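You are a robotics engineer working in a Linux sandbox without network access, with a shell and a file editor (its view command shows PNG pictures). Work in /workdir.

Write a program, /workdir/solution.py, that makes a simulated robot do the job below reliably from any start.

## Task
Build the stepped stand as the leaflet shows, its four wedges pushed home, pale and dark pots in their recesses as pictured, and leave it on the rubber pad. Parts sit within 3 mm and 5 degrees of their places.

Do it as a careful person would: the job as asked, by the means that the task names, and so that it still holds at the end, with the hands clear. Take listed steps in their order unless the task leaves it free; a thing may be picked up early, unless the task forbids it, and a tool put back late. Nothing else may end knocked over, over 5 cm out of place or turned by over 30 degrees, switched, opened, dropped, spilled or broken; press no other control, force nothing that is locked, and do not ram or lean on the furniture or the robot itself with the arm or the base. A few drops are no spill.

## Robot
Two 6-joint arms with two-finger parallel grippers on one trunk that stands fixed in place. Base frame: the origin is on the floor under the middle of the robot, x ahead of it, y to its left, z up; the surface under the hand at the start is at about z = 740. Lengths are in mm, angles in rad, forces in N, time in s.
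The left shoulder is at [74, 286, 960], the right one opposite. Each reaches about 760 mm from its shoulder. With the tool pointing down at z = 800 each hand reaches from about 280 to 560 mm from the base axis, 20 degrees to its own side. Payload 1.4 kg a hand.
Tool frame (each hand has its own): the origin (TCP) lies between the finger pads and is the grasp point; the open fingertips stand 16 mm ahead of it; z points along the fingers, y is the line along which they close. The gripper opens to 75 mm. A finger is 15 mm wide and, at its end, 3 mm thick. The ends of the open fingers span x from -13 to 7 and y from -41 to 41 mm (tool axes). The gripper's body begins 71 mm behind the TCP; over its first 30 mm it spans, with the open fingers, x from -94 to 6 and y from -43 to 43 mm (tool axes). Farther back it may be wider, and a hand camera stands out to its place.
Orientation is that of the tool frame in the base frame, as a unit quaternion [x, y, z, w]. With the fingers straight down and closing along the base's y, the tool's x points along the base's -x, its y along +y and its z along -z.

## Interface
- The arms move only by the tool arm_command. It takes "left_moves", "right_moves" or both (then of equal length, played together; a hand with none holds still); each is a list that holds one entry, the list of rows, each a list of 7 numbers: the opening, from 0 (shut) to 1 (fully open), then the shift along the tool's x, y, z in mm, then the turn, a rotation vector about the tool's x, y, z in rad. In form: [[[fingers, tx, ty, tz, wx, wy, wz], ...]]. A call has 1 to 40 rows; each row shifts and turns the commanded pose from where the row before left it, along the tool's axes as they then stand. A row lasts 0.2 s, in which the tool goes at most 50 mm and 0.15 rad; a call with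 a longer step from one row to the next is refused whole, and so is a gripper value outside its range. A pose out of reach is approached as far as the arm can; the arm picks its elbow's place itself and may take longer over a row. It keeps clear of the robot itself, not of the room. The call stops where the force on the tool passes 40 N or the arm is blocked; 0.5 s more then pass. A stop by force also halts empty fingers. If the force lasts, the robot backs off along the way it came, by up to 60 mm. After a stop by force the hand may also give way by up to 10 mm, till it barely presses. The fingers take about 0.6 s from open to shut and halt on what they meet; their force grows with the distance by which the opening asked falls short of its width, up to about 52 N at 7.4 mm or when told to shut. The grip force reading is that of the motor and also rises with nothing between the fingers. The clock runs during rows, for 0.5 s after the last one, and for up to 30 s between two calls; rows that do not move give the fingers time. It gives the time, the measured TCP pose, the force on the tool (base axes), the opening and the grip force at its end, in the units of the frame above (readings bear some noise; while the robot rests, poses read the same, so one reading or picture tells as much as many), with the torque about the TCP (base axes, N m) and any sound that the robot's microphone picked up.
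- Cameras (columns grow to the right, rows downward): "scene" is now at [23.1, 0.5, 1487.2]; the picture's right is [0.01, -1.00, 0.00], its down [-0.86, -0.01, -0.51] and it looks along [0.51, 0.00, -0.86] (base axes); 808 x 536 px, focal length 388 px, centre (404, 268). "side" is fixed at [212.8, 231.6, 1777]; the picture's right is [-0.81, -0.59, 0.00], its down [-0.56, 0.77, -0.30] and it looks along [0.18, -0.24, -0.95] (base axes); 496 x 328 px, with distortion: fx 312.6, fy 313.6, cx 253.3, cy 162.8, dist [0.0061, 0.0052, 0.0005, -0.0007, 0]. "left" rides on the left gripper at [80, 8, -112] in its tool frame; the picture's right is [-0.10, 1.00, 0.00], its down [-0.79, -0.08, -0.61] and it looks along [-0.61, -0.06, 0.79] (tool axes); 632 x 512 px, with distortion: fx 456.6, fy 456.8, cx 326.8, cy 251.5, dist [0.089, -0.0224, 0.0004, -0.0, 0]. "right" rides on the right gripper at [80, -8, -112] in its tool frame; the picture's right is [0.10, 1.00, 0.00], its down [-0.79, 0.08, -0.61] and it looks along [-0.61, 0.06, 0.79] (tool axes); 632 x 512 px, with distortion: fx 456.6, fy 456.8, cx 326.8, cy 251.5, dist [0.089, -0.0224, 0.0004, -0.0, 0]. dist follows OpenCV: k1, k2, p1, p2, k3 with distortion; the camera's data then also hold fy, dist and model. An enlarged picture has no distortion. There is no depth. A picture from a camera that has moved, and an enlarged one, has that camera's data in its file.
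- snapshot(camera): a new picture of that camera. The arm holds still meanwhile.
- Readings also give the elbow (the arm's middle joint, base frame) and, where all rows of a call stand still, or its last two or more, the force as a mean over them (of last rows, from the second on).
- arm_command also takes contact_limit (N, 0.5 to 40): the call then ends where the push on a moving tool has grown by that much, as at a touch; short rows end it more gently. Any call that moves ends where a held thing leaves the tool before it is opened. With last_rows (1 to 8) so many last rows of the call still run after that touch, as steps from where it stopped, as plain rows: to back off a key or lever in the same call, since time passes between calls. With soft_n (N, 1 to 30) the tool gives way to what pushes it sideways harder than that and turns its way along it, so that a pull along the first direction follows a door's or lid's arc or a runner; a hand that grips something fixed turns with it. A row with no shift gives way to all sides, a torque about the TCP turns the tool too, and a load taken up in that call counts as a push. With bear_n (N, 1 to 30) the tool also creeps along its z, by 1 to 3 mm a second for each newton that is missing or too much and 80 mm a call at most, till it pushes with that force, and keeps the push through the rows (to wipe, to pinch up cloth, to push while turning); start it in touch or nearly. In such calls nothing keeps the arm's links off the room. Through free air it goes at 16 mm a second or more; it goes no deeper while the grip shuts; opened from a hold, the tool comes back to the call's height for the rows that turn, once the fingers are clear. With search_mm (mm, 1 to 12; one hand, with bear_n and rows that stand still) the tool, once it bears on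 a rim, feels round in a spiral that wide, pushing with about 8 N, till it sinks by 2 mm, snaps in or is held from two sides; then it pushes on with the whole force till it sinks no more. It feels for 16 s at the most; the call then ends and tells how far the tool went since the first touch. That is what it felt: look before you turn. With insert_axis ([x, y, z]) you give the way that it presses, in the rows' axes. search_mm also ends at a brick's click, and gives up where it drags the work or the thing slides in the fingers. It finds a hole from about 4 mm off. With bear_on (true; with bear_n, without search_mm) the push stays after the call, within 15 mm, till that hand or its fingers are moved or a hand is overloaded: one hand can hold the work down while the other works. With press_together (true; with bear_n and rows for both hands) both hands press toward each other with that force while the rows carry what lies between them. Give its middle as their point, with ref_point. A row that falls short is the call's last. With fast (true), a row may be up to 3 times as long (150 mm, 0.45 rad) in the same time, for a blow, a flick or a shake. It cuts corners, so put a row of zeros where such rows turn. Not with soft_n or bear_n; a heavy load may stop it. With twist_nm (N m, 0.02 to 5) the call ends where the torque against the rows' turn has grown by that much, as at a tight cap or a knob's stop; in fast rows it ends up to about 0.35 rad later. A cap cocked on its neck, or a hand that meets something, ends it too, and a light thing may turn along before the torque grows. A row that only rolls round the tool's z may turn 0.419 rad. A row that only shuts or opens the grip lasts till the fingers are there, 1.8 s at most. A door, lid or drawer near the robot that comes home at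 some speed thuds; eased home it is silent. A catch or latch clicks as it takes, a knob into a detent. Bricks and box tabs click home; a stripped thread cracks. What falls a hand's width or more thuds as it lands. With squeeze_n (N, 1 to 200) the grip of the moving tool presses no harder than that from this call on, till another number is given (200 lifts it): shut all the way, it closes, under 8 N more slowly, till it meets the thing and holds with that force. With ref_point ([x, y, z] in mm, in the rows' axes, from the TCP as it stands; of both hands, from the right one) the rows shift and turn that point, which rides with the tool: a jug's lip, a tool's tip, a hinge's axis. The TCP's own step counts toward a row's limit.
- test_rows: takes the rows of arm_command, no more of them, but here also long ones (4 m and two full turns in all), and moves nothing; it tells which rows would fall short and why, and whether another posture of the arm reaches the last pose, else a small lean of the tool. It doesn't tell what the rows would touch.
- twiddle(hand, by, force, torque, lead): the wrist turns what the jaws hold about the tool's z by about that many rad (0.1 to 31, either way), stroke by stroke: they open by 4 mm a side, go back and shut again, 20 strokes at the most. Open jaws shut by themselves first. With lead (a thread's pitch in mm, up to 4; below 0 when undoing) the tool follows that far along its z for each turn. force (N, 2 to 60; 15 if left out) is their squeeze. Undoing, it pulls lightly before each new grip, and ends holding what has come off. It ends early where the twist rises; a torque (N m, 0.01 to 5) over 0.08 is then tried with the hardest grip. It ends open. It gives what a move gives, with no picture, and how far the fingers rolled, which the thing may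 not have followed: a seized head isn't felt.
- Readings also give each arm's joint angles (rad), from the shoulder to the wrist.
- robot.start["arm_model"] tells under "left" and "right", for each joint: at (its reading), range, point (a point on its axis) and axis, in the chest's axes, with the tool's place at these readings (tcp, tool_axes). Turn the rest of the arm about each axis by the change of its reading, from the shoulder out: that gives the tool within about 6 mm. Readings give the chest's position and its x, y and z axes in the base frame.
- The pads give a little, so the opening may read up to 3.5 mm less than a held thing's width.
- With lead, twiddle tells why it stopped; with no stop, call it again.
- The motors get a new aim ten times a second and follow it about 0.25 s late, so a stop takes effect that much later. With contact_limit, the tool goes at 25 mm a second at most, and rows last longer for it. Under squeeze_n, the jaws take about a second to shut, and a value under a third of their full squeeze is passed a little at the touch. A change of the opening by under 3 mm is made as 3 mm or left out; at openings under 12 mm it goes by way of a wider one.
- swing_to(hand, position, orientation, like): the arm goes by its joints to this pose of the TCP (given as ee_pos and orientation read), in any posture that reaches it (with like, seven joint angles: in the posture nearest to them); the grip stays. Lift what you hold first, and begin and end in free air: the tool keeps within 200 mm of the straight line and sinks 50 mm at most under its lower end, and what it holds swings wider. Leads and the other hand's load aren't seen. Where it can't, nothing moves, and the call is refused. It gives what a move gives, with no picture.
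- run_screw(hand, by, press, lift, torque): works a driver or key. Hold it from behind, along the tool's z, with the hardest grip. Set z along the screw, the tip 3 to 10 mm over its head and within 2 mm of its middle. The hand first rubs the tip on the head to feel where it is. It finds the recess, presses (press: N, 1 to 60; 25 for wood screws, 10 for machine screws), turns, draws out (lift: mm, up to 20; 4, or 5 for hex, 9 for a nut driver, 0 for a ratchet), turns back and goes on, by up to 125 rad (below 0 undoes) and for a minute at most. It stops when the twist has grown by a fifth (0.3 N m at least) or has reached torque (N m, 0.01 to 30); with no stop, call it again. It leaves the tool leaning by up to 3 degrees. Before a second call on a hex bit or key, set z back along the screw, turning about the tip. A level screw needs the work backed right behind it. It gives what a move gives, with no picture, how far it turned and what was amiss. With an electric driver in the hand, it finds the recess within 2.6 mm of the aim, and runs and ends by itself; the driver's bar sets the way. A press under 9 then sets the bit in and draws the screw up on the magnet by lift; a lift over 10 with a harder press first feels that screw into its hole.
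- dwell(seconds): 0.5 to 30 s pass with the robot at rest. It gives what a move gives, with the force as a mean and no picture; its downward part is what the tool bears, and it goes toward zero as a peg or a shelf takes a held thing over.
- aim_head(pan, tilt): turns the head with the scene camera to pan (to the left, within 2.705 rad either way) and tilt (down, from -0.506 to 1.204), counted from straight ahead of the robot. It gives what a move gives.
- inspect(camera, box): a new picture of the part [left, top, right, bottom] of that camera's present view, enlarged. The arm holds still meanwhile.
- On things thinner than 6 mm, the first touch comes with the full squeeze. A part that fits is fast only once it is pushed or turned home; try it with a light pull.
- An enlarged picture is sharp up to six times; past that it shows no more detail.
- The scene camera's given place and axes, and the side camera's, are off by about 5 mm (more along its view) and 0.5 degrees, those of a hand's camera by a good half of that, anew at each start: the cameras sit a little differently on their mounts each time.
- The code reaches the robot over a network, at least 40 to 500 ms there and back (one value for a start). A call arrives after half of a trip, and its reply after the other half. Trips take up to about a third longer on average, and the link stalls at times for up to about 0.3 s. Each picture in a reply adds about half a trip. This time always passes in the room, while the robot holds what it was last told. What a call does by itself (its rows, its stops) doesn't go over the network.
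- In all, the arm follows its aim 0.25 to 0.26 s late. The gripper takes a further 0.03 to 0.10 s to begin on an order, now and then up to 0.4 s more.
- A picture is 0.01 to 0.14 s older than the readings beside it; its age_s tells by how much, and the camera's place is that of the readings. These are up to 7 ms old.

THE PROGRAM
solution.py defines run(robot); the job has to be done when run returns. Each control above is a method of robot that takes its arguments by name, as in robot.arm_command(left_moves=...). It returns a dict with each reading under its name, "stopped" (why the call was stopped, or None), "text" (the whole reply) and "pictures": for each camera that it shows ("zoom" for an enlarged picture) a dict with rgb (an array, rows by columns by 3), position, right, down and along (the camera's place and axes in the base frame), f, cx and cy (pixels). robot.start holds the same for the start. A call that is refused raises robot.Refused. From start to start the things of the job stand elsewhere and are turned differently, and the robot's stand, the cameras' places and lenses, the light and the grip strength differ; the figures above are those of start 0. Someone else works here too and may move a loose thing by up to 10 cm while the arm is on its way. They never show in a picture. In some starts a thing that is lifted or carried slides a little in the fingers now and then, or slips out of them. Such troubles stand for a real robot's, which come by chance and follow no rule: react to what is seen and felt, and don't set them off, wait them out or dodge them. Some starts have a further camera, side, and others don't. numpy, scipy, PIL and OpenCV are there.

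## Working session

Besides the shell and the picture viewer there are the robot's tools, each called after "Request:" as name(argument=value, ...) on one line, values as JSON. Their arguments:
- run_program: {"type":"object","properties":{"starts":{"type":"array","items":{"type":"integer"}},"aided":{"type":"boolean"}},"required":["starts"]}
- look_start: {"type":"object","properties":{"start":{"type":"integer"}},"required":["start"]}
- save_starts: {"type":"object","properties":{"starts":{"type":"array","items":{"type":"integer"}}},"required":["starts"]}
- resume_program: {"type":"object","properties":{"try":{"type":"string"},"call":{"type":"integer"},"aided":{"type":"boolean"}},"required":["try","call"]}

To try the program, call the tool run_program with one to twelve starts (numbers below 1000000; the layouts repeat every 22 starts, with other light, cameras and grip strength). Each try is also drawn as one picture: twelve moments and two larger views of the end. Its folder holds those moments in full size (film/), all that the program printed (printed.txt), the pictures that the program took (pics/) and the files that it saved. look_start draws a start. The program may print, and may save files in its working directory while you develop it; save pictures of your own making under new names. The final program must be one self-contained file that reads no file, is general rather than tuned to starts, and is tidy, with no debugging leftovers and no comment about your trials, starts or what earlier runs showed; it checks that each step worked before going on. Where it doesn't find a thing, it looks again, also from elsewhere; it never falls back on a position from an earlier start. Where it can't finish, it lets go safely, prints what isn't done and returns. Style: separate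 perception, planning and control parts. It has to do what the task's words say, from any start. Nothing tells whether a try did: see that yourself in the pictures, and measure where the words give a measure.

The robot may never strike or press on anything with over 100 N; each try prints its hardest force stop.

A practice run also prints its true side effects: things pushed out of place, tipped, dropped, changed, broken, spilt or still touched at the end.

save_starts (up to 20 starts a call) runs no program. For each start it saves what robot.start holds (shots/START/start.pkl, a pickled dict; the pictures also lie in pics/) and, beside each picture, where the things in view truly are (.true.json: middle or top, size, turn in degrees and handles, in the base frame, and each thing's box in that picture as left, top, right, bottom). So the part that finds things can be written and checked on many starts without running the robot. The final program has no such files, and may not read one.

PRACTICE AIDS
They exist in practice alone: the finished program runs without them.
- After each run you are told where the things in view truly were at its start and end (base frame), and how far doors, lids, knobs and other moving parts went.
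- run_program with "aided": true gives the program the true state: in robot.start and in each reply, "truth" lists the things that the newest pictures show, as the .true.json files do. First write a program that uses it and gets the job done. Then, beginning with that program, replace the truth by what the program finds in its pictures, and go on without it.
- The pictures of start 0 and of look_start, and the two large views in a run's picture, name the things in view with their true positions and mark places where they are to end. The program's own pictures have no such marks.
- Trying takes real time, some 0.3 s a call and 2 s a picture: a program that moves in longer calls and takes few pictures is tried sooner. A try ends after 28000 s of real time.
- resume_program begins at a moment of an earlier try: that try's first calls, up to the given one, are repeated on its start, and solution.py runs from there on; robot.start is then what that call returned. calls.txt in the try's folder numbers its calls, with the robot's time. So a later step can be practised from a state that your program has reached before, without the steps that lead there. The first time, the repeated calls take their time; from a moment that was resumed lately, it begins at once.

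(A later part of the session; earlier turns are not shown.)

```bash
cd /workdir && cat src/a_geom.py src/b_kin.py src/c_shapes.py
```

```text
import functools
import math

import cv2
import numpy as np
from scipy.linalg import block_diag
from scipy.sparse.csgraph import dijkstra
from scipy.spatial.distance import cdist
from scipy.spatial.transform import Rotation

X, Y, Z = np.eye(3)


def unit(v):
    v = np.asarray(v, float)
    return v / np.linalg.norm(v)


def rot(v):
    """Rotation matrix of a rotation vector."""
    return cv2.Rodrigues(np.asarray(v, float))[0]


def rotvec(R):
    return Rotation.from_matrix(R[:3, :3]).as_rotvec()


def pose(p=(0, 0, 0), R=None):
    T = np.eye(4)
    T[:3, 3] = p
    if R is not None:
        T[:3, :3] = R
    return T


def inv(T):
    R = T[:3, :3].T
    return pose(-R @ T[:3, 3], R)


def apply(T, points):
    return np.asarray(points, float) @ T[:3, :3].T + T[:3, 3]


def shifted(T, d):
    """The pose moved by d in the outer frame."""
    return pose(T[:3, 3] + np.asarray(d, float), T[:3, :3])


def turned(T, w, about):
    """The pose turned by the rotation vector w about a point, both in the outer frame."""
    R = rot(w)
    return pose(about + R @ (T[:3, 3] - about), R @ T[:3, :3])


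def gap(A, B):
    """Shift and turn, in the outer frame, that take pose A to pose B."""
    return B[:3, 3] - A[:3, 3], rotvec(B[:3, :3] @ A[:3, :3].T)


def between(A, B, s):
    d, w = gap(A, B)
    return pose(A[:3, 3] + s * d, rot(s * w) @ A[:3, :3])


def yaw_of(T):
    return math.atan2(T[1, 0], T[0, 0])


def wrap(a, period=2 * math.pi):
    return (a + period / 2) % period - period / 2


class Kinematics:
    """Closed-form kinematics of one arm: a yaw joint, three pitch joints and a two-joint wrist."""

    def __init__(self, model, chest):
        keep = [0, 1, 3, 4, 5, 6]
        self.at = np.array(model["at"])[keep]
        self.limits = np.array(model["range"])[keep]
        self.points = np.array(model["point"])[keep] + chest
        self.axes = np.array([unit(model["axis"][i]) for i in keep])
        u, _, vt = np.linalg.svd(np.array(model["tool_axes"]).T)
        self.home = pose(np.array(model["tcp"]) + chest, u @ vt)
        p, a = self.points, self.axes
        wrist = p[4] + a[4] * ((p[5] - p[4]) @ a[4])
        self.wrist_in_tool = apply(inv(self.home), wrist)
        self.base = p[0]
        out = np.cross(a[1], Z)
        self.shoulder = np.array([(p[1] - p[0]) @ out, p[1][2]])
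        self.lengths = [np.linalg.norm(v) for v in (p[2] - p[1], p[3] - p[2], wrist - p[3])]
        self.bend = math.atan2((p[3] - p[2]) @ out, (p[3] - p[2])[2]) - self.at[1] - self.at[2]
        self.signs = np.sign([a[0][2], a[4] @ out, -a[5] @ self.home[:3, 2]])

    def frames(self, q):
        """The motion of each link from the model's posture to posture q."""
        T, result = np.eye(4), []
        for p, a, angle in zip(self.points, self.axes, np.asarray(q) - self.at):
            R = rot(a * angle)
            T = T @ pose(p - R @ p, R)
            result.append(T)
        return result

    def forward(self, q):
        return self.frames(q)[-1] @ self.home

    def joint_places(self, q):
        return np.array([apply(T, p) for T, p in zip(self.frames(q), self.points)])

    def jacobian(self, q):
        frames = self.frames(q)
        tcp = (frames[-1] @ self.home)[:3, 3]
        axes = np.array([T[:3, :3] @ a for T, a in zip(frames, self.axes)])
        places = np.array([apply(T, p) for T, p in zip(frames, self.points)])
        return np.vstack([np.cross(axes, tcp - places).T, axes.T])

    def inverse(self, T):
        """Joint angles for a tool pose, or None where it is too far or too near."""
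        wrist = apply(T, self.wrist_in_tool)
        dx, dy = wrist[:2] - self.base[:2]
        heading = math.atan2(dy, dx)
        out = np.array([math.cos(heading), math.sin(heading), 0.0])
        side = np.array([-out[1], out[0], 0.0])
        z = T[:3, 2]
        pitch = math.atan2(z @ out, z[2]) % (2 * math.pi)
        upper, fore, drop = self.lengths
        r = math.hypot(dx, dy) - self.shoulder[0] - drop * math.sin(pitch)
        h = wrist[2] - self.shoulder[1] - drop * math.cos(pitch)
        c = (r * r + h * h - upper ** 2 - fore ** 2) / (2 * upper * fore)
        if abs(c) >= 1:
            return None
        elbow = math.acos(c)
        q2 = math.atan2(r, h) - math.atan2(fore * math.sin(elbow), upper + fore * c)
        q3 = elbow - self.bend
        swing = math.asin(max(-1.0, min(1.0, z @ side)))
        back = math.cos(pitch) * out - math.sin(pitch) * Z
        roll = math.atan2(np.cross(back, T[:3, 0]) @ z, back @ T[:3, 0])
        return np.array([self.signs[0] * heading, q2, q3, pitch - q2 - q3,
                         math.pi / 2 + self.signs[1] * swing, -self.signs[2] * roll])

    def slack(self, q):
        """How far, in rad, a posture keeps from the joints' ends; below 0 if there is none."""
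        if q is None:
            return -1.0
        straight = 0.5 * (q[2] + self.bend - 0.15)
        return float(min((q - self.limits[:, 0]).min(), (self.limits[:, 1] - q).min(), straight))


def skew(v):
    return np.cross(np.eye(3), v)


class Calibration:
    """What lies between an arm's readings and its true tool pose, learnt from what the hand's camera sees.

    The state holds a shift and a turn of the base, the joints' offsets, a shift of the tool, and a local rest that
    fades as the arm moves on."""

    BACKLASH = 0.002
    LOCAL = np.array([0.7] * 3 + [0.0028] * 3)

    def __init__(self, kinematics, usual):
        self.kin = kinematics
        self.state = np.zeros(21)
        self.state[7] = 0.008
        spreads = np.r_[5.0, 5.0, 3.0, 0.006, 0.006, 0.01, 0.009, 0.012, 0.016, 0.035, 0.03, 0.045, [2.0] * 3, self.LOCAL]
        mix = np.eye(21)
        mix[:3, 8:12] = -kinematics.jacobian(usual)[:3, 2:]
        self.doubt = (mix * spreads ** 2) @ mix.T
        self.play = 0.0
        self.q = self.read = None

    def follow(self, q, read):
        """Takes in a new reading."""
        if self.q is not None:
            self.play = float(np.clip(self.play - (q[0] - self.q[0]), -self.BACKLASH, self.BACKLASH))
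            d, w = gap(self.read, read)
            way = np.linalg.norm(d) / 80 + np.linalg.norm(w) / 0.4
            fade = np.r_[np.ones(15), [math.exp(-way - 0.1) if way else 1.0] * 6]
            self.state *= fade
            self.doubt *= np.outer(fade, fade)
            self.doubt[15:, 15:] += np.diag((1 - fade[15:] ** 2) * self.LOCAL ** 2)
        self.q, self.read = q, read

    def _parts(self):
        x, base = self.state, self.kin.base
        offsets = x[6:12] + np.eye(6)[0] * self.play
        return shifted(turned(np.eye(4), x[3:6], base), x[:3]), offsets, pose(x[12:15] + x[15:18], rot(x[18:]))

    def true_pose(self):
        base, offsets, tool = self._parts()
        return base @ self.kin.forward(self.q + offsets) @ inv(self.kin.forward(self.q)) @ self.read @ tool

    def posture_for(self, T):
        """The joint readings at which the tool truly has this pose, or None."""
        base, offsets, tool = self._parts()
        q = self.kin.inverse(inv(base) @ T @ inv(tool))
        return None if q is None else q - offsets

    def _sensitivity(self):
        back = block_diag(*[self.read[:3, :3].T] * 2)
        base = np.block([[np.eye(3), -skew(self.read[:3, 3] - self.kin.base)], [np.zeros((3, 3)), np.eye(3)]])
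        return np.hstack([back @ base, back @ self.kin.jacobian(self.q), np.eye(6)[:, :3], np.eye(6)])

    def tool_doubt(self):
        A = self._sensitivity()
        return A @ self.doubt @ A.T

    def learn(self, seen, doubt):
        """Takes in where a fit, begun from true_pose and tool_doubt, has put the tool, and its remaining doubt."""
        A, before = self._sensitivity(), self.tool_doubt()
        gain = self.doubt @ A.T @ np.linalg.inv(before)
        for _ in range(2):
            error = inv(self.true_pose()) @ seen
            self.state += gain @ np.r_[error[:3, 3], rotvec(error)]
        self.doubt -= gain @ (before - doubt) @ gain.T


# ---------------------------------------------------------------- the kit and the robot as solids

FACES = np.array([(0, 3, 2, 1), (4, 5, 6, 7), (0, 1, 5, 4), (1, 2, 6, 5), (2, 3, 7, 6), (3, 0, 4, 7)])
RIDGES = [(i, (i + 1) % 4) for i in range(4)] + [(4 + i, 4 + (i + 1) % 4) for i in range(4)] \
    + [(i, i + 4) for i in range(4)]
WOOD, GREY, GREEN, DARK = 1, 0, -1, -0.01


def prism(quad, axis, low, high):
    """A four-cornered outline drawn out along an axis."""
    return np.array([np.insert(np.asarray(c, float), axis, level) for level in (low, high) for c in quad])


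def block(x, y, z):
    return prism([(x[0], y[0]), (x[1], y[0]), (x[1], y[1]), (x[0], y[1])], 2, *z)


def loft(*levels):
    """Solids between rectangles (x range, y range, z) stacked along z."""
    rings = [block(x, y, (z, z))[:4] for x, y, z in levels]
    return [np.vstack(pair) for pair in zip(rings, rings[1:])]


def mirrored(solids, axis):
    flip = np.where(np.arange(3) == axis, -1.0, 1.0)
    return list(solids) + [s * flip for s in solids]


def planes_of(solids):
    quads = solids[:, FACES]
    normals = np.cross(quads[:, :, 2] - quads[:, :, 0], quads[:, :, 3] - quads[:, :, 1])
    normals /= np.linalg.norm(normals, axis=-1, keepdims=True)
    middles = quads.mean(2)
    normals *= np.sign(((middles - solids.mean(1)[:, None]) * normals).sum(-1))[..., None]
    return normals, (normals * middles).sum(-1)


class Shape:
    """A union of convex six-sided solids."""

    def __init__(self, solids, tint=WOOD, spacing=4.0, hull=None):
        self.solids = np.array(solids, float)
        self.normals, self.offsets = planes_of(self.solids)
        self.tint, self.spacing = tint, spacing
        corners = self.solids.reshape(-1, 3)
        self.low, self.high = corners.min(0), corners.max(0)
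        self.middle = (self.low + self.high) / 2
        self.corners = block(*zip(self.low, self.high))
        self.hull = hull or self

    def distance(self, points):
        """A lower bound of the distance from the shape; below 0 inside."""
        heights = points @ self.normals.reshape(-1, 3).T - self.offsets.ravel()
        return heights.reshape(len(points), -1, 6).max(2).min(1)

    def pierce(self, origin, rays):
        """How far along each ray it first meets the shape, and the normal there."""
        slope = (rays @ self.normals.reshape(-1, 3).T).reshape(len(rays), -1, 6)
        slope = np.where(np.abs(slope) < 1e-9, 1e-9, slope)
        t = (self.offsets - self.normals @ origin) / slope
        entries = np.where(slope < 0, t, -np.inf)
        entry, leave = entries.max(2), np.where(slope > 0, t, np.inf).min(2)
        entry = np.where((entry <= leave) & (entry > 0), entry, np.inf)
        rows, solid = np.arange(len(rays)), entry.argmin(1)
        return entry[rows, solid], self.normals[solid, entries[rows, solid].argmax(1)]

    def _ridge_points(self, spacing, ends):
        points, tangents = [], []
        for solid in self.solids:
            for i, j in RIDGES:
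                run = solid[j] - solid[i]
                n = max(1, round(np.linalg.norm(run) / spacing))
                s = np.linspace(0, 1, n + 1) if ends else (np.arange(n) + 0.5) / n
                points.append(solid[i] + s[:, None] * run)
                tangents.append(np.tile(unit(run), (len(s), 1)))
        return np.vstack(points), np.vstack(tangents)

    def edges(self):
        """Points on the creases of the surface, with the creases' directions."""
        points, tangents = self._ridge_points(self.spacing, ends=False)
        u = np.cross(tangents, (0.37, 0.59, 0.72))
        u /= np.linalg.norm(u, axis=1, keepdims=True)
        v = np.cross(tangents, u)
        inside = np.mean([self.distance(points + 0.1 * (math.cos(a) * u + math.sin(a) * v)) < 1e-6
                          for a in np.linspace(0, 2 * math.pi, 24, endpoint=False)], axis=0)
        crease = np.flatnonzero((np.abs(inside - 0.5) > 0.1) & (inside < 0.9))
        _, first = np.unique(np.round(points[crease], 1), axis=0, return_index=True)
        return points[crease[first]], tangents[crease[first]]

    def outline(self):
        """Points along all ridges, for clearance tests."""
        points, _ = self._ridge_points(9.0, ends=True)
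        _, first = np.unique(np.round(points / 3), axis=0, return_index=True)
        return points[first]


TABLE_Z, PAD_Z = 740.0, 744.0
BOARD_Y = 86.0
STEP_X, STEP_Z = (-74.5, -12.5, 49.5), (58.0, 90.0, 122.0)
MORTISE_X, MORTISE_Z = (-64.5, 59.5), 28.0
POST_X, SLOT_Z = 93.0, 183.0
TENON_END = 124.0
RECESS_Y, RECESS_Z = 40.0, 6.0
NOTCH_DEPTH = 10.0


def board_shape():
    def slab(x, z):
        return block(x, (-6, 6), z)

    a, b = MORTISE_X
    low, high = MORTISE_Z - 7, MORTISE_Z + 7.3
    solids = [slab((-105.5, 105.5), (0, low)), slab((-105.5, 105.5), (high, STEP_Z[0]))]
    solids += [slab(x, (low, high)) for x in ((-105.5, a - 10.8), (a + 10.8, b - 10.8), (b + 10.8, 105.5))]
    solids += [slab((STEP_X[i] - 31, 105.5), STEP_Z[i - 1:i + 1]) for i in (1, 2)]
    for x, z in zip(STEP_X, STEP_Z):
        solids += loft(*(((x - half, x + half), (-6, 6), z + up) for half, up in ((10, 0), (10, 8), (8, 10))))
    solids += [slab((80.5, 105.5), (STEP_Z[2], SLOT_Z))]
    prong = loft(*(((half, 12.5), (-6, 6), z) for half, z in ((3.8, SLOT_Z), (3.8, 202), (5.2, 205))))
    solids += [s + (POST_X, 0, 0) for s in mirrored(prong, 0)]
    return Shape(solids)


def stretcher_shape():
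    z = (-6, 6)
    end = [block((-10, 10), (80, 91), z), block((-10, 10), (108.3, 121), z),
           prism([(-10, 121), (10, 121), (7, TENON_END), (-7, TENON_END)], 2, *z)]
    end += mirrored([block((4.2, 10), (91, 108.3), z)], 0)
    return Shape([block((-16, 16), (-80, 80), z)] + mirrored(end, 1), spacing=3.0)


def shelf_shape():
    x, z = (-29, 29), (0, 10)
    half = [block(x, (60, BOARD_Y - 6.8), z), block(x, (BOARD_Y + 6.8, 108), z), block((-20, 20), (20, 60), (0, RECESS_Z))]
    half += mirrored([block((20, 29), (20, 60), z), block((10.8, 29), (BOARD_Y - 6.8, BOARD_Y + 6.8), z)], 0)
    return Shape([block(x, (-20, 20), z)] + mirrored(half, 1))


def sign_shape():
    x, z = (-3, 3), (0, NOTCH_DEPTH)
    return Shape([block(x, (-108, 108), (NOTCH_DEPTH, 45.3)), block(x, (7 - BOARD_Y, BOARD_Y - 7), z)]
                 + mirrored([block(x, (BOARD_Y + 7, 108), z)], 1), GREEN)


def pot_shape():
    def half(z):
        return 18 + 6 * z / 55

    def panel(low, high):
        """A piece of one wall between two levels (y range, z)."""
        return loft(*(((half(z) - 4, half(z)), y, z) for y, z in (low, high)))

    rim = 50.0
    wall = panel(((-half(0), half(0)), 0), ((-half(rim), half(rim)), rim))
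    wall += mirrored(panel(((half(rim) - 10, half(rim)), rim), ((half(55) - 4, half(55)), 55)), 1)
    solids = [s @ rot(Z * k * math.pi / 2).T for k in range(4) for s in wall]
    solids.append(block((-17, 17), (-17, 17), (0, 4)))
    return Shape(solids, spacing=3.0, hull=Shape(loft(*(((-half(z), half(z)),) * 2 + (z,) for z in (0, 55)))))


BOARD, STRETCHER, SHELF, SIGN, POT = board_shape(), stretcher_shape(), shelf_shape(), sign_shape(), pot_shape()
WEDGE = Shape(loft(((-4.5, 4.5), (-3.5, 3.5), 0), ((-10, 10), (-3.5, 3.5), 40)), spacing=1.5)
PAD = Shape([block((-125, 125), (-135, 135), (-4, 0))], GREY, spacing=5.0)
TABLE = Shape([block((-170, 520), (-450, 1200), (-40, -4))], GREEN)
RACK = Shape([block((-80, 80.5), y, (0, z)) for y, z in (((-44, 44), 5), ((-44, -32.8), 20), ((-19.2, 19.2), 20), ((32.8, 44), 20))])
WEDGE_HOLDER = Shape([block((-18, 18), (-66, 66), (0, 18))])
SIGN_HOLDER = Shape([block((-16, 16), (-50, 50), (0, 5))] + mirrored([block((3.8, 16), (-50, 50), (0, 16.7))], 0))
LEAFLET = Shape([prism([(0, 0), (3, 0), (146, 268), (143, 268)], 1, -210, 210)], GREY, spacing=8.0)


def finger_shape(side):
    levels = ((-7.2, 2.4, 16), (-9.9, 3.2, 13), (-18.2, 4.8, 4), (-24.5, 6.3, -6), (-31.3, 10, -18), (-47.3, 19.4, -40),
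              (-97, 30, -59), (-97, 30, -70))
    shape = Shape(np.array(loft(*(((back, 5), (0.48, outer), z) for back, outer, z in levels))) * (1, side, 1), DARK, 1.0)
    points, tangents = shape.edges
    shape.edges = points[points[:, 2] > -30], tangents[points[:, 2] > -30]
    return shape


def palm_shape(side):
    """The gripper's body with its motor and the camera on its stalk."""
    lens = block((-12, 12), (-12, 12), (-32, 2)) @ rot(Y * -0.655).T + (80, 8 * side, -112)
    return Shape([block((-97, 6), (-45, 45), (-92, -60)), block((-75, -13), (-31, 31), (-200, -92)),
                  block((-13, 80), (-14, 14), (-134, -118)), lens], GREY)


def link_solids(kinematics):
    """The upper arm, the forearm and the wrist link, each with its pose in the model's posture."""
    joints = [*kinematics.points[1:4], apply(kinematics.home, kinematics.wrist_in_tool)]
    widths = (((-36, 36), (-36, 36)), ((-95, 36), (-40, 36)), ((-72, 36), (-72, 32)))
    solids = []
    for a, b, (near, far) in zip(joints, joints[1:], widths):
        side, along = kinematics.axes[1], unit(b - a)
        shape = Shape(loft((near, (-42, 42), -36), (far, (-40, 40), np.linalg.norm(b - a) + 33)), GREY)
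        solids.append((shape, pose(a, np.array([np.cross(side, along), side, along]).T)))
    return solids


FINGERS = finger_shape(1), finger_shape(-1)
```

```bash
cd /workdir && cat src/d_vision.py src/e_find.py src/f_eyes.py
```

```text
# ---------------------------------------------------------------- perception: fitting solids to pictures

def spread(shift, turn):
    """Covariance of a pose from standard deviations in mm and degrees along its own axes."""
    return np.diag(np.concatenate([np.broadcast_to(shift, 3), np.radians(np.broadcast_to(turn, 3))]).astype(float) ** 2)


class Body:
    """A rigid thing. Its pose is held relative to what carries it, with a covariance along its own axes."""

    def __init__(self, name, shape, local, parent=None, doubt=None):
        self.name, self.shape, self.local, self.parent = name, shape, local, parent
        self.doubt = spread(0.1, 0.02) if doubt is None else doubt

    @property
    def T(self):
        return self.local if self.parent is None else self.parent.T @ self.local

    @T.setter
    def T(self, T):
        self.local = T if self.parent is None else inv(self.parent.T) @ T

    def attach(self, parent):
        T, self.parent = self.T, parent
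        self.T = T

    def chain(self):
        return [self] + (self.parent.chain() if self.parent else [])

    def at(self, point):
        return apply(self.T, point)


class View:
    """One picture with its lens; the camera is a body."""

    def __init__(self, picture, camera):
        self.camera = camera
        self.rgb = np.asarray(picture["rgb"])
        self.size = np.array(self.rgb.shape[1::-1])
        self.focal = np.array([picture["f"], picture.get("fy", picture["f"])], float)
        self.centre = np.array([picture["cx"], picture["cy"]], float) - 0.5
        self.dist = np.array(picture.get("dist", np.zeros(5)), float)
        self.tones = np.log(cv2.GaussianBlur(self.rgb.astype(np.float32), (0, 0), 0.9) + 12)

    def project(self, points):
        """Pixels of points in the room, and their depths."""
        q = apply(inv(self.camera.T), points)
        depth = np.maximum(q[..., 2], 1e-3)
        x, y = np.clip(q[..., 0] / depth, -2, 2), np.clip(q[..., 1] / depth, -2, 2)
        k1, k2, p1, p2, k3 = self.dist
        r2 = np.minimum(x * x + y * y, 1.5)
        gain = 1 + r2 * (k1 + r2 * (k2 + r2 * k3))
        bent = np.stack([x * gain + 2 * p1 * x * y + p2 * (r2 + 2 * x * x),
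                         y * gain + 2 * p2 * x * y + p1 * (r2 + 2 * y * y)], -1)
        return bent * self.focal + self.centre, q[..., 2]

    def shows(self, points, margin=4):
        pixels, depth = self.project(points)
        return (depth > 20) & (pixels > margin).all(-1) & (pixels < self.size - 1 - margin).all(-1)

    def sample(self, image, pixels):
        pixels = pixels.astype(np.float32)
        return cv2.remap(image, pixels[..., 0], pixels[..., 1], cv2.INTER_LINEAR, borderMode=cv2.BORDER_REPLICATE)


def first_hits(origin, targets, bodies):
    """For rays through the targets: the distance to the first body met, its index and the normal there."""
    rays = targets - origin
    rays /= np.linalg.norm(rays, axis=1, keepdims=True)
    nearest, which, normals = np.full(len(rays), np.inf), np.full(len(rays), -1), np.zeros_like(rays)
    for index, body in enumerate(bodies):
        T, shape = body.T, body.shape
        start, local = apply(inv(T), origin), rays @ T[:3, :3]
        with np.errstate(divide="ignore", invalid="ignore"):
            a, b = (shape.low - start) / local, (shape.high - start) / local
        entry, leave = np.minimum(a, b).max(1), np.maximum(a, b).min(1)
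        near = np.flatnonzero((entry <= leave) & (leave > 0) & (entry < nearest))
        if len(near):
            t, n = shape.pierce(start, local[near])
            closer = t < nearest[near]
            near = near[closer]
            nearest[near], which[near], normals[near] = t[closer], index, n[closer] @ T[:3, :3].T
    return nearest, which, normals


class Trace:
    """The creases of one body that one view should show, and the edges that the picture has across them."""

    def __init__(self, view, body, room, screens):
        self.view, self.body = view, body
        local, tangents = body.shape.edges
        T, eye = body.T, view.camera.T[:3, 3]
        points, tangents = apply(T, local), tangents @ T[:3, :3].T
        keep = np.flatnonzero(view.shows(points, margin=6))
        if len(keep):
            reach = np.linalg.norm(points[keep] - eye, axis=1)
            keep = keep[first_hits(eye, points[keep], room + screens)[0] > reach - 0.5]
        points, tangents = points[keep], tangents[keep]
        sight = points - eye
        reach = np.linalg.norm(sight, axis=1, keepdims=True)
        across = np.cross(sight / reach, tangents)
        lie = np.linalg.norm(across, axis=1, keepdims=True)
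        pixel = across / np.maximum(lie, 1e-6) * reach / view.focal[0]
        good = lie[:, 0] > 0.15
        self.warmer = self.brighter = np.zeros(0)
        if len(keep):
            sides = [first_hits(eye, points + k * pixel, room) for k in (-2.8, -0.3, 0.3, 2.8)]
            for (_, b0, n0), (_, b1, n1) in (sides[:2], sides[2:]):
                good &= (b0 == b1) & (np.linalg.norm(n0 - n1, axis=1) < 0.3)
            (d0, b0, n0), (d1, b1, n1) = sides[1:3]
            tints = np.array([b.shape.tint for b in room] + [np.nan])
            self.warmer = np.nan_to_num(np.sign(tints[b1] - tints[b0]))
            rise = n1[:, 2] - n0[:, 2]
            self.brighter = np.where((tints[b0] == tints[b1]) & (np.abs(rise) > 0.5), np.sign(rise), 0)
            if body.shape.tint == DARK:
                self.brighter = np.where(tints[b0] == DARK, 1, 0) - (tints[b1] == DARK)
                good &= self.brighter != 0
            good &= (tints[b0] != tints[b1]) | (np.linalg.norm(n0 - n1, axis=1) > 0.4)
        self.local, self.warmer, self.brighter = local[keep][good], self.warmer[good], self.brighter[good]
        points, tangents, pixel = points[good], tangents[good], pixel[good]
        self.start = view.project(points)[0]
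        along = view.project(points + 0.1 * tangents)[0] - self.start
        self.along = along / np.linalg.norm(along, axis=1, keepdims=True)
        self.normal = self.along[:, ::-1] * (1, -1)
        self.normal *= np.sign(((view.project(points + pixel)[0] - self.start) * self.normal).sum(1))[:, None]

    def __len__(self):
        return len(self.local)

    def linearise(self, free):
        """Each point's present offset along its normal, and how that changes with the free bodies' poses."""
        points = self.body.at(self.local)
        pixels = self.view.project(points)[0]
        pull = np.stack([((self.view.project(points + 0.05 * e)[0] - pixels) * self.normal).sum(1)
                         for e in np.eye(3)], 1) / 0.05
        J = np.zeros((len(points), 6 * len(free)))
        for i, body in enumerate(free):
            sign = (body in self.body.chain()) - (body in self.view.camera.chain())
            if sign:
                T = body.T
                J[:, 6 * i:6 * i + 6] = sign * np.hstack([pull @ T[:3, :3], np.cross(points - T[:3, 3], pull) @ T[:3, :3]])
        return ((pixels - self.start) * self.normal).sum(1), J

    def scan(self, radius):
        """Edge strength (0 to 1) along each normal, kept at its peaks only, and the peaks' exact places."""
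        steps = np.arange(-radius - 2, radius + 3)
        line = self.start[:, None] + steps[None, :, None] * self.normal[:, None]
        tones = np.mean([self.view.sample(self.view.tones, line + k * self.along[:, None]) for k in (-2, 0, 2)], 0)
        slope = (tones[:, 2:] - tones[:, :-2]) / 2
        light, warmth = slope.mean(2), slope[..., 0] - 0.7 * slope[..., 1] - 0.3 * slope[..., 2]
        size = np.sqrt(light ** 2 + 4 * warmth ** 2)
        before, here, after = size[:, :-2], size[:, 1:-1], size[:, 2:]
        peak = (here >= before) & (here > after)
        place = steps[2:-2] + np.where(peak, 0.5 * (before - after) / np.minimum(before - 2 * here + after, -1e-9), 0)
        wrong = (warmth[:, 1:-1] * self.warmer[:, None] < -0.002) | (light[:, 1:-1] * self.brighter[:, None] < 0)
        strength = here ** 2 / (here ** 2 + 0.03 ** 2)
        return np.where(peak, strength * np.where(wrong, 0.25, 1.0), 0), place


class Fit:
    """Moves the free bodies, within their doubts, until the creases of the seen ones lie on the pictures' edges."""

    def __init__(self, views, seen, free, room, screens=()):
        self.views, self.seen, self.free = views, seen, free
        self.room, self.screens = list(room), list(screens)
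        self.origins = [b.local.copy() for b in free]
        self.prior = block_diag(*(b.doubt for b in free))
        self.state = np.zeros(6 * len(free))
        self.posterior = self.prior
        self.traces = []

    def _set(self, state):
        self.state = state
        for body, origin, d in zip(self.free, self.origins, state.reshape(-1, 6)):
            body.local = origin @ pose(d[:3], rot(d[3:]))

    def _gather(self, radius=None):
        traces = (Trace(v, b, self.room, self.screens) for v in self.views for b in self.seen)
        self.traces = [t for t in traces if len(t) >= 4]
        if not self.traces:
            return False
        self.J = np.vstack([t.linearise(self.free)[1] for t in self.traces])
        self.unsure = np.sqrt(((self.J @ self.prior) * self.J).sum(1))
        self.radius = radius or int(np.clip(3 * np.percentile(self.unsure, 90) + 4, 6, 90))
        self.strength, self.place = (np.vstack(a) for a in zip(*(t.scan(self.radius) for t in self.traces)))
        self.share = np.concatenate([np.full(len(t), min(1.0, math.sqrt(40 / len(t)))) for t in self.traces])
        return True

    def _match(self, offset, width):
        """The best edge near each point: how far off it is and how much it counts."""
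        miss = self.place - offset[:, None]
        vote = self.strength * np.exp(-0.5 * (miss / width) ** 2)
        rows, best = np.arange(len(miss)), vote.argmax(1)
        return miss[rows, best], vote[rows, best]

    def _descend(self, step, widths):
        stiffness = np.linalg.inv(self.prior)
        for width in widths:
            miss, vote = self._match(self.J @ step, width)
            weighted = self.J.T * (vote * self.share / max(0.8, 0.7 * width) ** 2)
            posterior = np.linalg.inv(weighted @ self.J + stiffness)
            step = step + posterior @ (weighted @ miss - stiffness @ (self.state + step))
        total = self.state + step
        score = self._match(self.J @ step, 1.2)[1] @ self.share - 0.5 * total @ stiffness @ total
        return score, step, posterior

    def _guesses(self, count):
        """The most promising of many random poses drawn from the prior."""
        rng = np.random.default_rng(0)
        rows = rng.permutation(len(self.J))[:400]
        J, root = self.J[rows], np.linalg.cholesky(self.prior)
        scale = max(1.5, 0.22 * np.median(self.unsure))
        draws = rng.standard_normal((count, len(root))) * rng.uniform(0.5, 1.4, (count, 1))
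        for shrink in (1.0, 0.5):
            width = max(1.5, scale * shrink)
            span = np.arange(-self.radius, self.radius + 1)
            soft = np.max([np.roll(self.strength[rows], k, 1) * math.exp(-0.5 * (k / width) ** 2)
                           for k in range(-int(2 * width), int(2 * width) + 1)], 0)
            soft -= soft.mean(1, keepdims=True)
            columns = np.rint(draws @ (J @ root).T).astype(int) + self.radius
            gain = soft[np.arange(len(rows)), np.clip(columns, 0, len(span) - 1)] * ((columns >= 0) & (columns < len(span)))
            order = np.argsort(0.5 * (draws ** 2).sum(1) - gain @ self.share[rows])
            best = draws[order[:12]]
            draws = np.vstack([best, np.repeat(best, count // 24, 0)
                               + 0.22 * rng.standard_normal((count // 24 * 12, len(root)))])
        return best[:8] @ root.T, width

    def solve(self):
        if not self._gather():
            return self
        starts, width = [np.zeros_like(self.state)], 2.0
        if np.percentile(self.unsure, 80) > 2:
            guesses, width = self._guesses(3000)
            starts += list(guesses)
        widths = list(np.geomspace(1.5 * width, 1.2, 7))
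        self._set(self.state + max((self._descend(s, widths) for s in starts), key=lambda r: r[0])[1])
        for widths in ((2.0, 1.6, 1.3, 1.0, 1.0), (1.2, 1.0, 0.9, 0.9)):
            if self._gather(radius=6):
                _, step, self.posterior = self._descend(np.zeros_like(self.state), widths)
                self._set(self.state + step)
                self.votes = self._match(self.J @ step, 1.2)[1]
        return self

    def support(self, body=None, view=None):
        """How many crease points were in sight, and their mean edge strength; those between like colours count less."""
        weights = [(body in (None, t.body) and view in (None, t.view)) * np.where(t.warmer == 0, 0.3, 1.0)
                   for t in self.traces]
        weights = np.concatenate(weights + [[]])
        count = np.count_nonzero(weights)
        return count, float(self.votes @ weights / weights.sum()) if count else 0.0

    def keep(self):
        for i, body in enumerate(self.free):
            body.doubt = self.posterior[6 * i:6 * i + 6, 6 * i:6 * i + 6] + spread(0.03, 0.01)

    def undo(self):
        self._set(np.zeros_like(self.state))


# ---------------------------------------------------------------- perception: searching the table for a shape

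class Overhead:
    """The edges that some views show, laid onto level planes over a rectangle of the table."""

    STEP = 1.5

    def __init__(self, views, low, high):
        self.views, self.low = views, np.asarray(low, float)
        xs, ys = (np.arange(a, b, self.STEP) for a, b in zip(low, high))
        self.cells = np.stack(np.meshgrid(xs, ys, indexing="ij"), -1)
        self.fields = {}

    def field(self, z):
        """Edge strength as a complex number whose angle is twice the direction across the edge."""
        if z not in self.fields:
            points = np.dstack([self.cells, np.full(self.cells.shape[:2], float(z))])
            field, finest = np.zeros(points.shape[:2], np.complex64), np.zeros(points.shape[:2])
            for view in self.views:
                pixels, depth = view.project(points)
                detail = np.where(view.shows(points, margin=8), view.focal[0] / np.maximum(depth, 1), 0)
                blur = max(0.3, 0.4 * self.STEP * detail.max())
                tones = view.sample(cv2.GaussianBlur(view.tones, (0, 0), blur), pixels)
                dx, dy = np.gradient(tones, axis=(0, 1))
                slope = dx + 1j * dy
                twice = slope.mean(2) ** 2 + 4 * (slope @ (1, -0.7, -0.3)) ** 2
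                field = np.where(detail > finest, twice / (np.abs(twice) + 0.06 ** 2), field)
                finest = np.maximum(detail, finest)
            self.fields[z] = field.astype(np.complex64)
        return self.fields[z]

    def candidates(self, shape, rest, turns, count, apart):
        """The likeliest poses of a shape that rests like this, over the given turns about the vertical."""
        points, tangents = shape.edges
        points, tangents = apply(rest, points), tangents @ rest[:3, :3].T
        eye = np.array([0, 0, 1e5])
        depth = first_hits(eye, points, [Body("", shape, rest)])[0]
        keep = (np.abs(tangents[:, 2]) < 0.3) & (depth > eye[2] - points[:, 2] - 1.5)
        keep = np.random.default_rng(0).permutation(np.flatnonzero(keep))[:160]
        points, weights = points[keep], tangents[keep, 1] ** 2 - tangents[keep, 0] ** 2
        levels = np.rint(points[:, 2] / 2).astype(int) * 2
        rim = int(np.linalg.norm(points[:, :2], axis=1).max() / self.STEP) + 2
        rows, columns = self.cells.shape[:2]
        best, best_turn = np.full((rows, columns), -1.0, np.float32), np.zeros((rows, columns))
        for turn in turns:
            offsets = np.rint((points @ rot(Z * turn).T)[:, :2] / self.STEP).astype(int) + rim
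            score = np.zeros((rows, columns), np.float32)
            for z in np.unique(levels):
                along = np.pad((self.field(z) * np.complex64(np.exp(-2j * turn))).real, rim)
                for (i, j), weight in zip(offsets[levels == z], weights[levels == z]):
                    (np.add if weight > 0 else np.subtract)(score, along[i:i + rows, j:j + columns], out=score)
            best_turn[score > best] = turn
            best = np.maximum(best, score)
        found = []
        for _ in range(count):
            at = np.unravel_index(best.argmax(), best.shape)
            found.append((float(best[at]) / len(points), pose((*self.cells[at], 0), rot(Z * best_turn[at])) @ rest))
            best[np.linalg.norm(self.cells - self.cells[at], axis=-1) < apart] = -1
        return found


# ---------------------------------------------------------------- perception: the room as the cameras show it

class Trouble(Exception):
    """A step did not work out."""


ON_TABLE = spread((2.5, 2.5, 0.02), (0.02, 0.02, 2.0))
FIXED = spread(0.05, 0.01)


def camera_pose(picture):
    u, _, vt = np.linalg.svd(np.array([picture["right"], picture["down"], picture["along"]], float).T)
    return pose(picture["position"], u @ vt)


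def corners_of(bodies):
    return np.vstack([b.at(b.shape.corners) for b in bodies])


class World:
    """The bodies that have been seen, and the fences round what is only to be kept clear of."""

    def __init__(self):
        self.fixtures, self.parts, self.fences = [], [], []
        self.pad = None

    def things(self):
        return self.fixtures + self.parts

    def of(self, shape):
        return [b for b in self.things() if b.shape is shape]

    def set_pad(self, T):
        self.pad = Body("pad", PAD, T, doubt=FIXED)
        self.fixtures = [self.pad, Body("table", TABLE, np.eye(4), self.pad)]
        self.fences = [Body("fence", Shape([solid]), np.eye(4), self.pad) for solid in (
            block((-400, 520), (-480, -443), (-40, 700)), block((510, 550), (-450, 700), (-40, 700)),
            block((-170, 520), (395, 560), (-40, 40)), block((-170, 520), (550, 700), (-40, 220)))]
        self.fences.append(Body("trunk", Shape([block((-80, 150), (-405, 405), (600, 893))]), np.eye(4)))


class Eyes:
    """Takes pictures, finds the parts in them and keeps their poses up to date."""

    def __init__(self, rig, world):
        self.rig, self.world = rig, world
        self.head = self.wide = None

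    def face(self, point):
        """Turns the head to a place on the table."""
        self.rig.call("aim_head", pan=math.atan2(point[1], point[0]), tilt=1.04)
        picture = self.rig.picture("scene")
        self.head = Body("head", None, camera_pose(picture), doubt=spread((5, 5, 8), 0.5))
        self.wide = View(picture, self.head)

    def scene_view(self, points):
        """The scene camera's picture, enlarged round some points."""
        pixels = self.wide.project(points)[0]
        low, high = pixels.min(0) - 4, pixels.max(0) + 4
        half = max(((high - low) / self.wide.size).max(), 1 / 6) * self.wide.size / 2
        half = np.minimum(half, self.wide.size / 2)
        middle = np.clip((low + high) / 2, half, self.wide.size - half)
        return View(self.rig.picture("scene", [int(v) for v in (*(middle - half), *(middle + half))]), self.head)

    def hand_view(self, arm):
        return View(self.rig.picture(arm.side), arm.camera)

    def tiles(self, low, high):
        """Enlarged views that cover a rectangle of the table."""
        xs, ys = (np.linspace(a, b, 1 + math.ceil((b - a) / size)) for a, b, size in zip(low, high, (280, 400)))
        return [self.scene_view(block(x, y, (TABLE_Z, TABLE_Z + 60))) for x in zip(xs, xs[1:]) for y in zip(ys, ys[1:])]

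    def fit(self, views, seen, free):
        room = self.world.things() + [b for b in seen if b not in self.world.things() and b.shape.tint != DARK]
        fingers = [f for arm in self.rig.arms for f in arm.fingers]
        screens = [b for arm in self.rig.arms for b in arm.links + [arm.tool]]
        return Fit(views, seen, free, room + fingers, screens).solve()

    @staticmethod
    def confirms(fit, body, least=0.5):
        count, strength = fit.support(body)
        return count >= 25 and strength >= least

    def search(self, views, low, high, name, shape, rest, turns, count=1, doubt=ON_TABLE, least=0.5):
        """Up to so many new bodies of one shape in a rectangle of the table."""
        found = []
        apart = max(15, 0.6 * np.ptp(apply(rest, shape.corners), axis=0)[:2].min())
        for score, T in Overhead(views, low, high).candidates(shape, rest, np.radians(turns), count + 4, apart):
            body = Body(name, shape, T, doubt=doubt)
            if len(found) == count or score < 0.25:
                break
            if any(overlap(body, other) > 5 for other in self.world.parts + found):
                continue
            fit = self.fit(views, [body], [body])
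            if self.confirms(fit, body, least):
                fit.keep()
                found.append(body)
        return found

    def calibrate_head(self, views):
        """Sets the scene camera's pose by the pad and the parts that lie or stand about it."""
        parts = self.world.parts
        for _ in range(2):
            self.head.doubt = spread((5, 5, 8), 0.5)
            for part in parts:
                part.doubt = ON_TABLE
            self.fit(views, [self.world.pad] + parts, [self.head] + parts).keep()

    def calibrate_hand(self, arm, pictures):
        """Sets a hand camera's pose by its own fingers, seen at several openings."""
        camera = Body("camera", None, arm.camera.local, doubt=arm.camera.doubt)
        for picture, opening in pictures:
            fingers = [Body("finger", shape, T) for shape, T in finger_poses(opening)]
            fit = Fit([View(picture, camera)], fingers, [camera], fingers).solve()
            if fit.support()[1] < 0.5:
                fit.undo()
            else:
                fit.keep()
                camera.doubt = 2 * camera.doubt
        arm.camera.local = camera.local

    def look(self, arm, free=(), need=None, scene=None):
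        """Measures the hand and some bodies against all that the hand's camera sees, and the scene camera round the
        given points. Tells whether the bodies needed were there; if not, nothing is changed."""
        views = [self.hand_view(arm)] + ([] if scene is None else [self.scene_view(scene)])
        near = [b for b in self.world.things() if b.shape is not TABLE and b.shape is not LEAFLET
                and np.linalg.norm(b.at(b.shape.middle) - arm.tool.T[:3, 3]) < 330]
        arm.tool.doubt = arm.calibration.tool_doubt()
        fit = self.fit(views, near, [arm.tool, *free])
        count, strength = fit.support(view=views[0])
        good = count >= 60 and strength >= 0.5 and all(self.confirms(fit, b) for b in (free if need is None else need))
        if good:
            fit.keep()
            seen = arm.tool.T
            arm.calibration.learn(seen, arm.tool.doubt)
        else:
            fit.undo()
        arm.refresh()
        return good

    def check(self, bodies, need=None):
        """Measures some bodies with the scene camera alone; tells whether they were there."""
        fit = self.fit([self.scene_view(corners_of(bodies))], bodies, bodies)
        good = all(self.confirms(fit, b) for b in (bodies if need is None else need))
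        if good:
            fit.keep()
        else:
            fit.undo()
        return good
```

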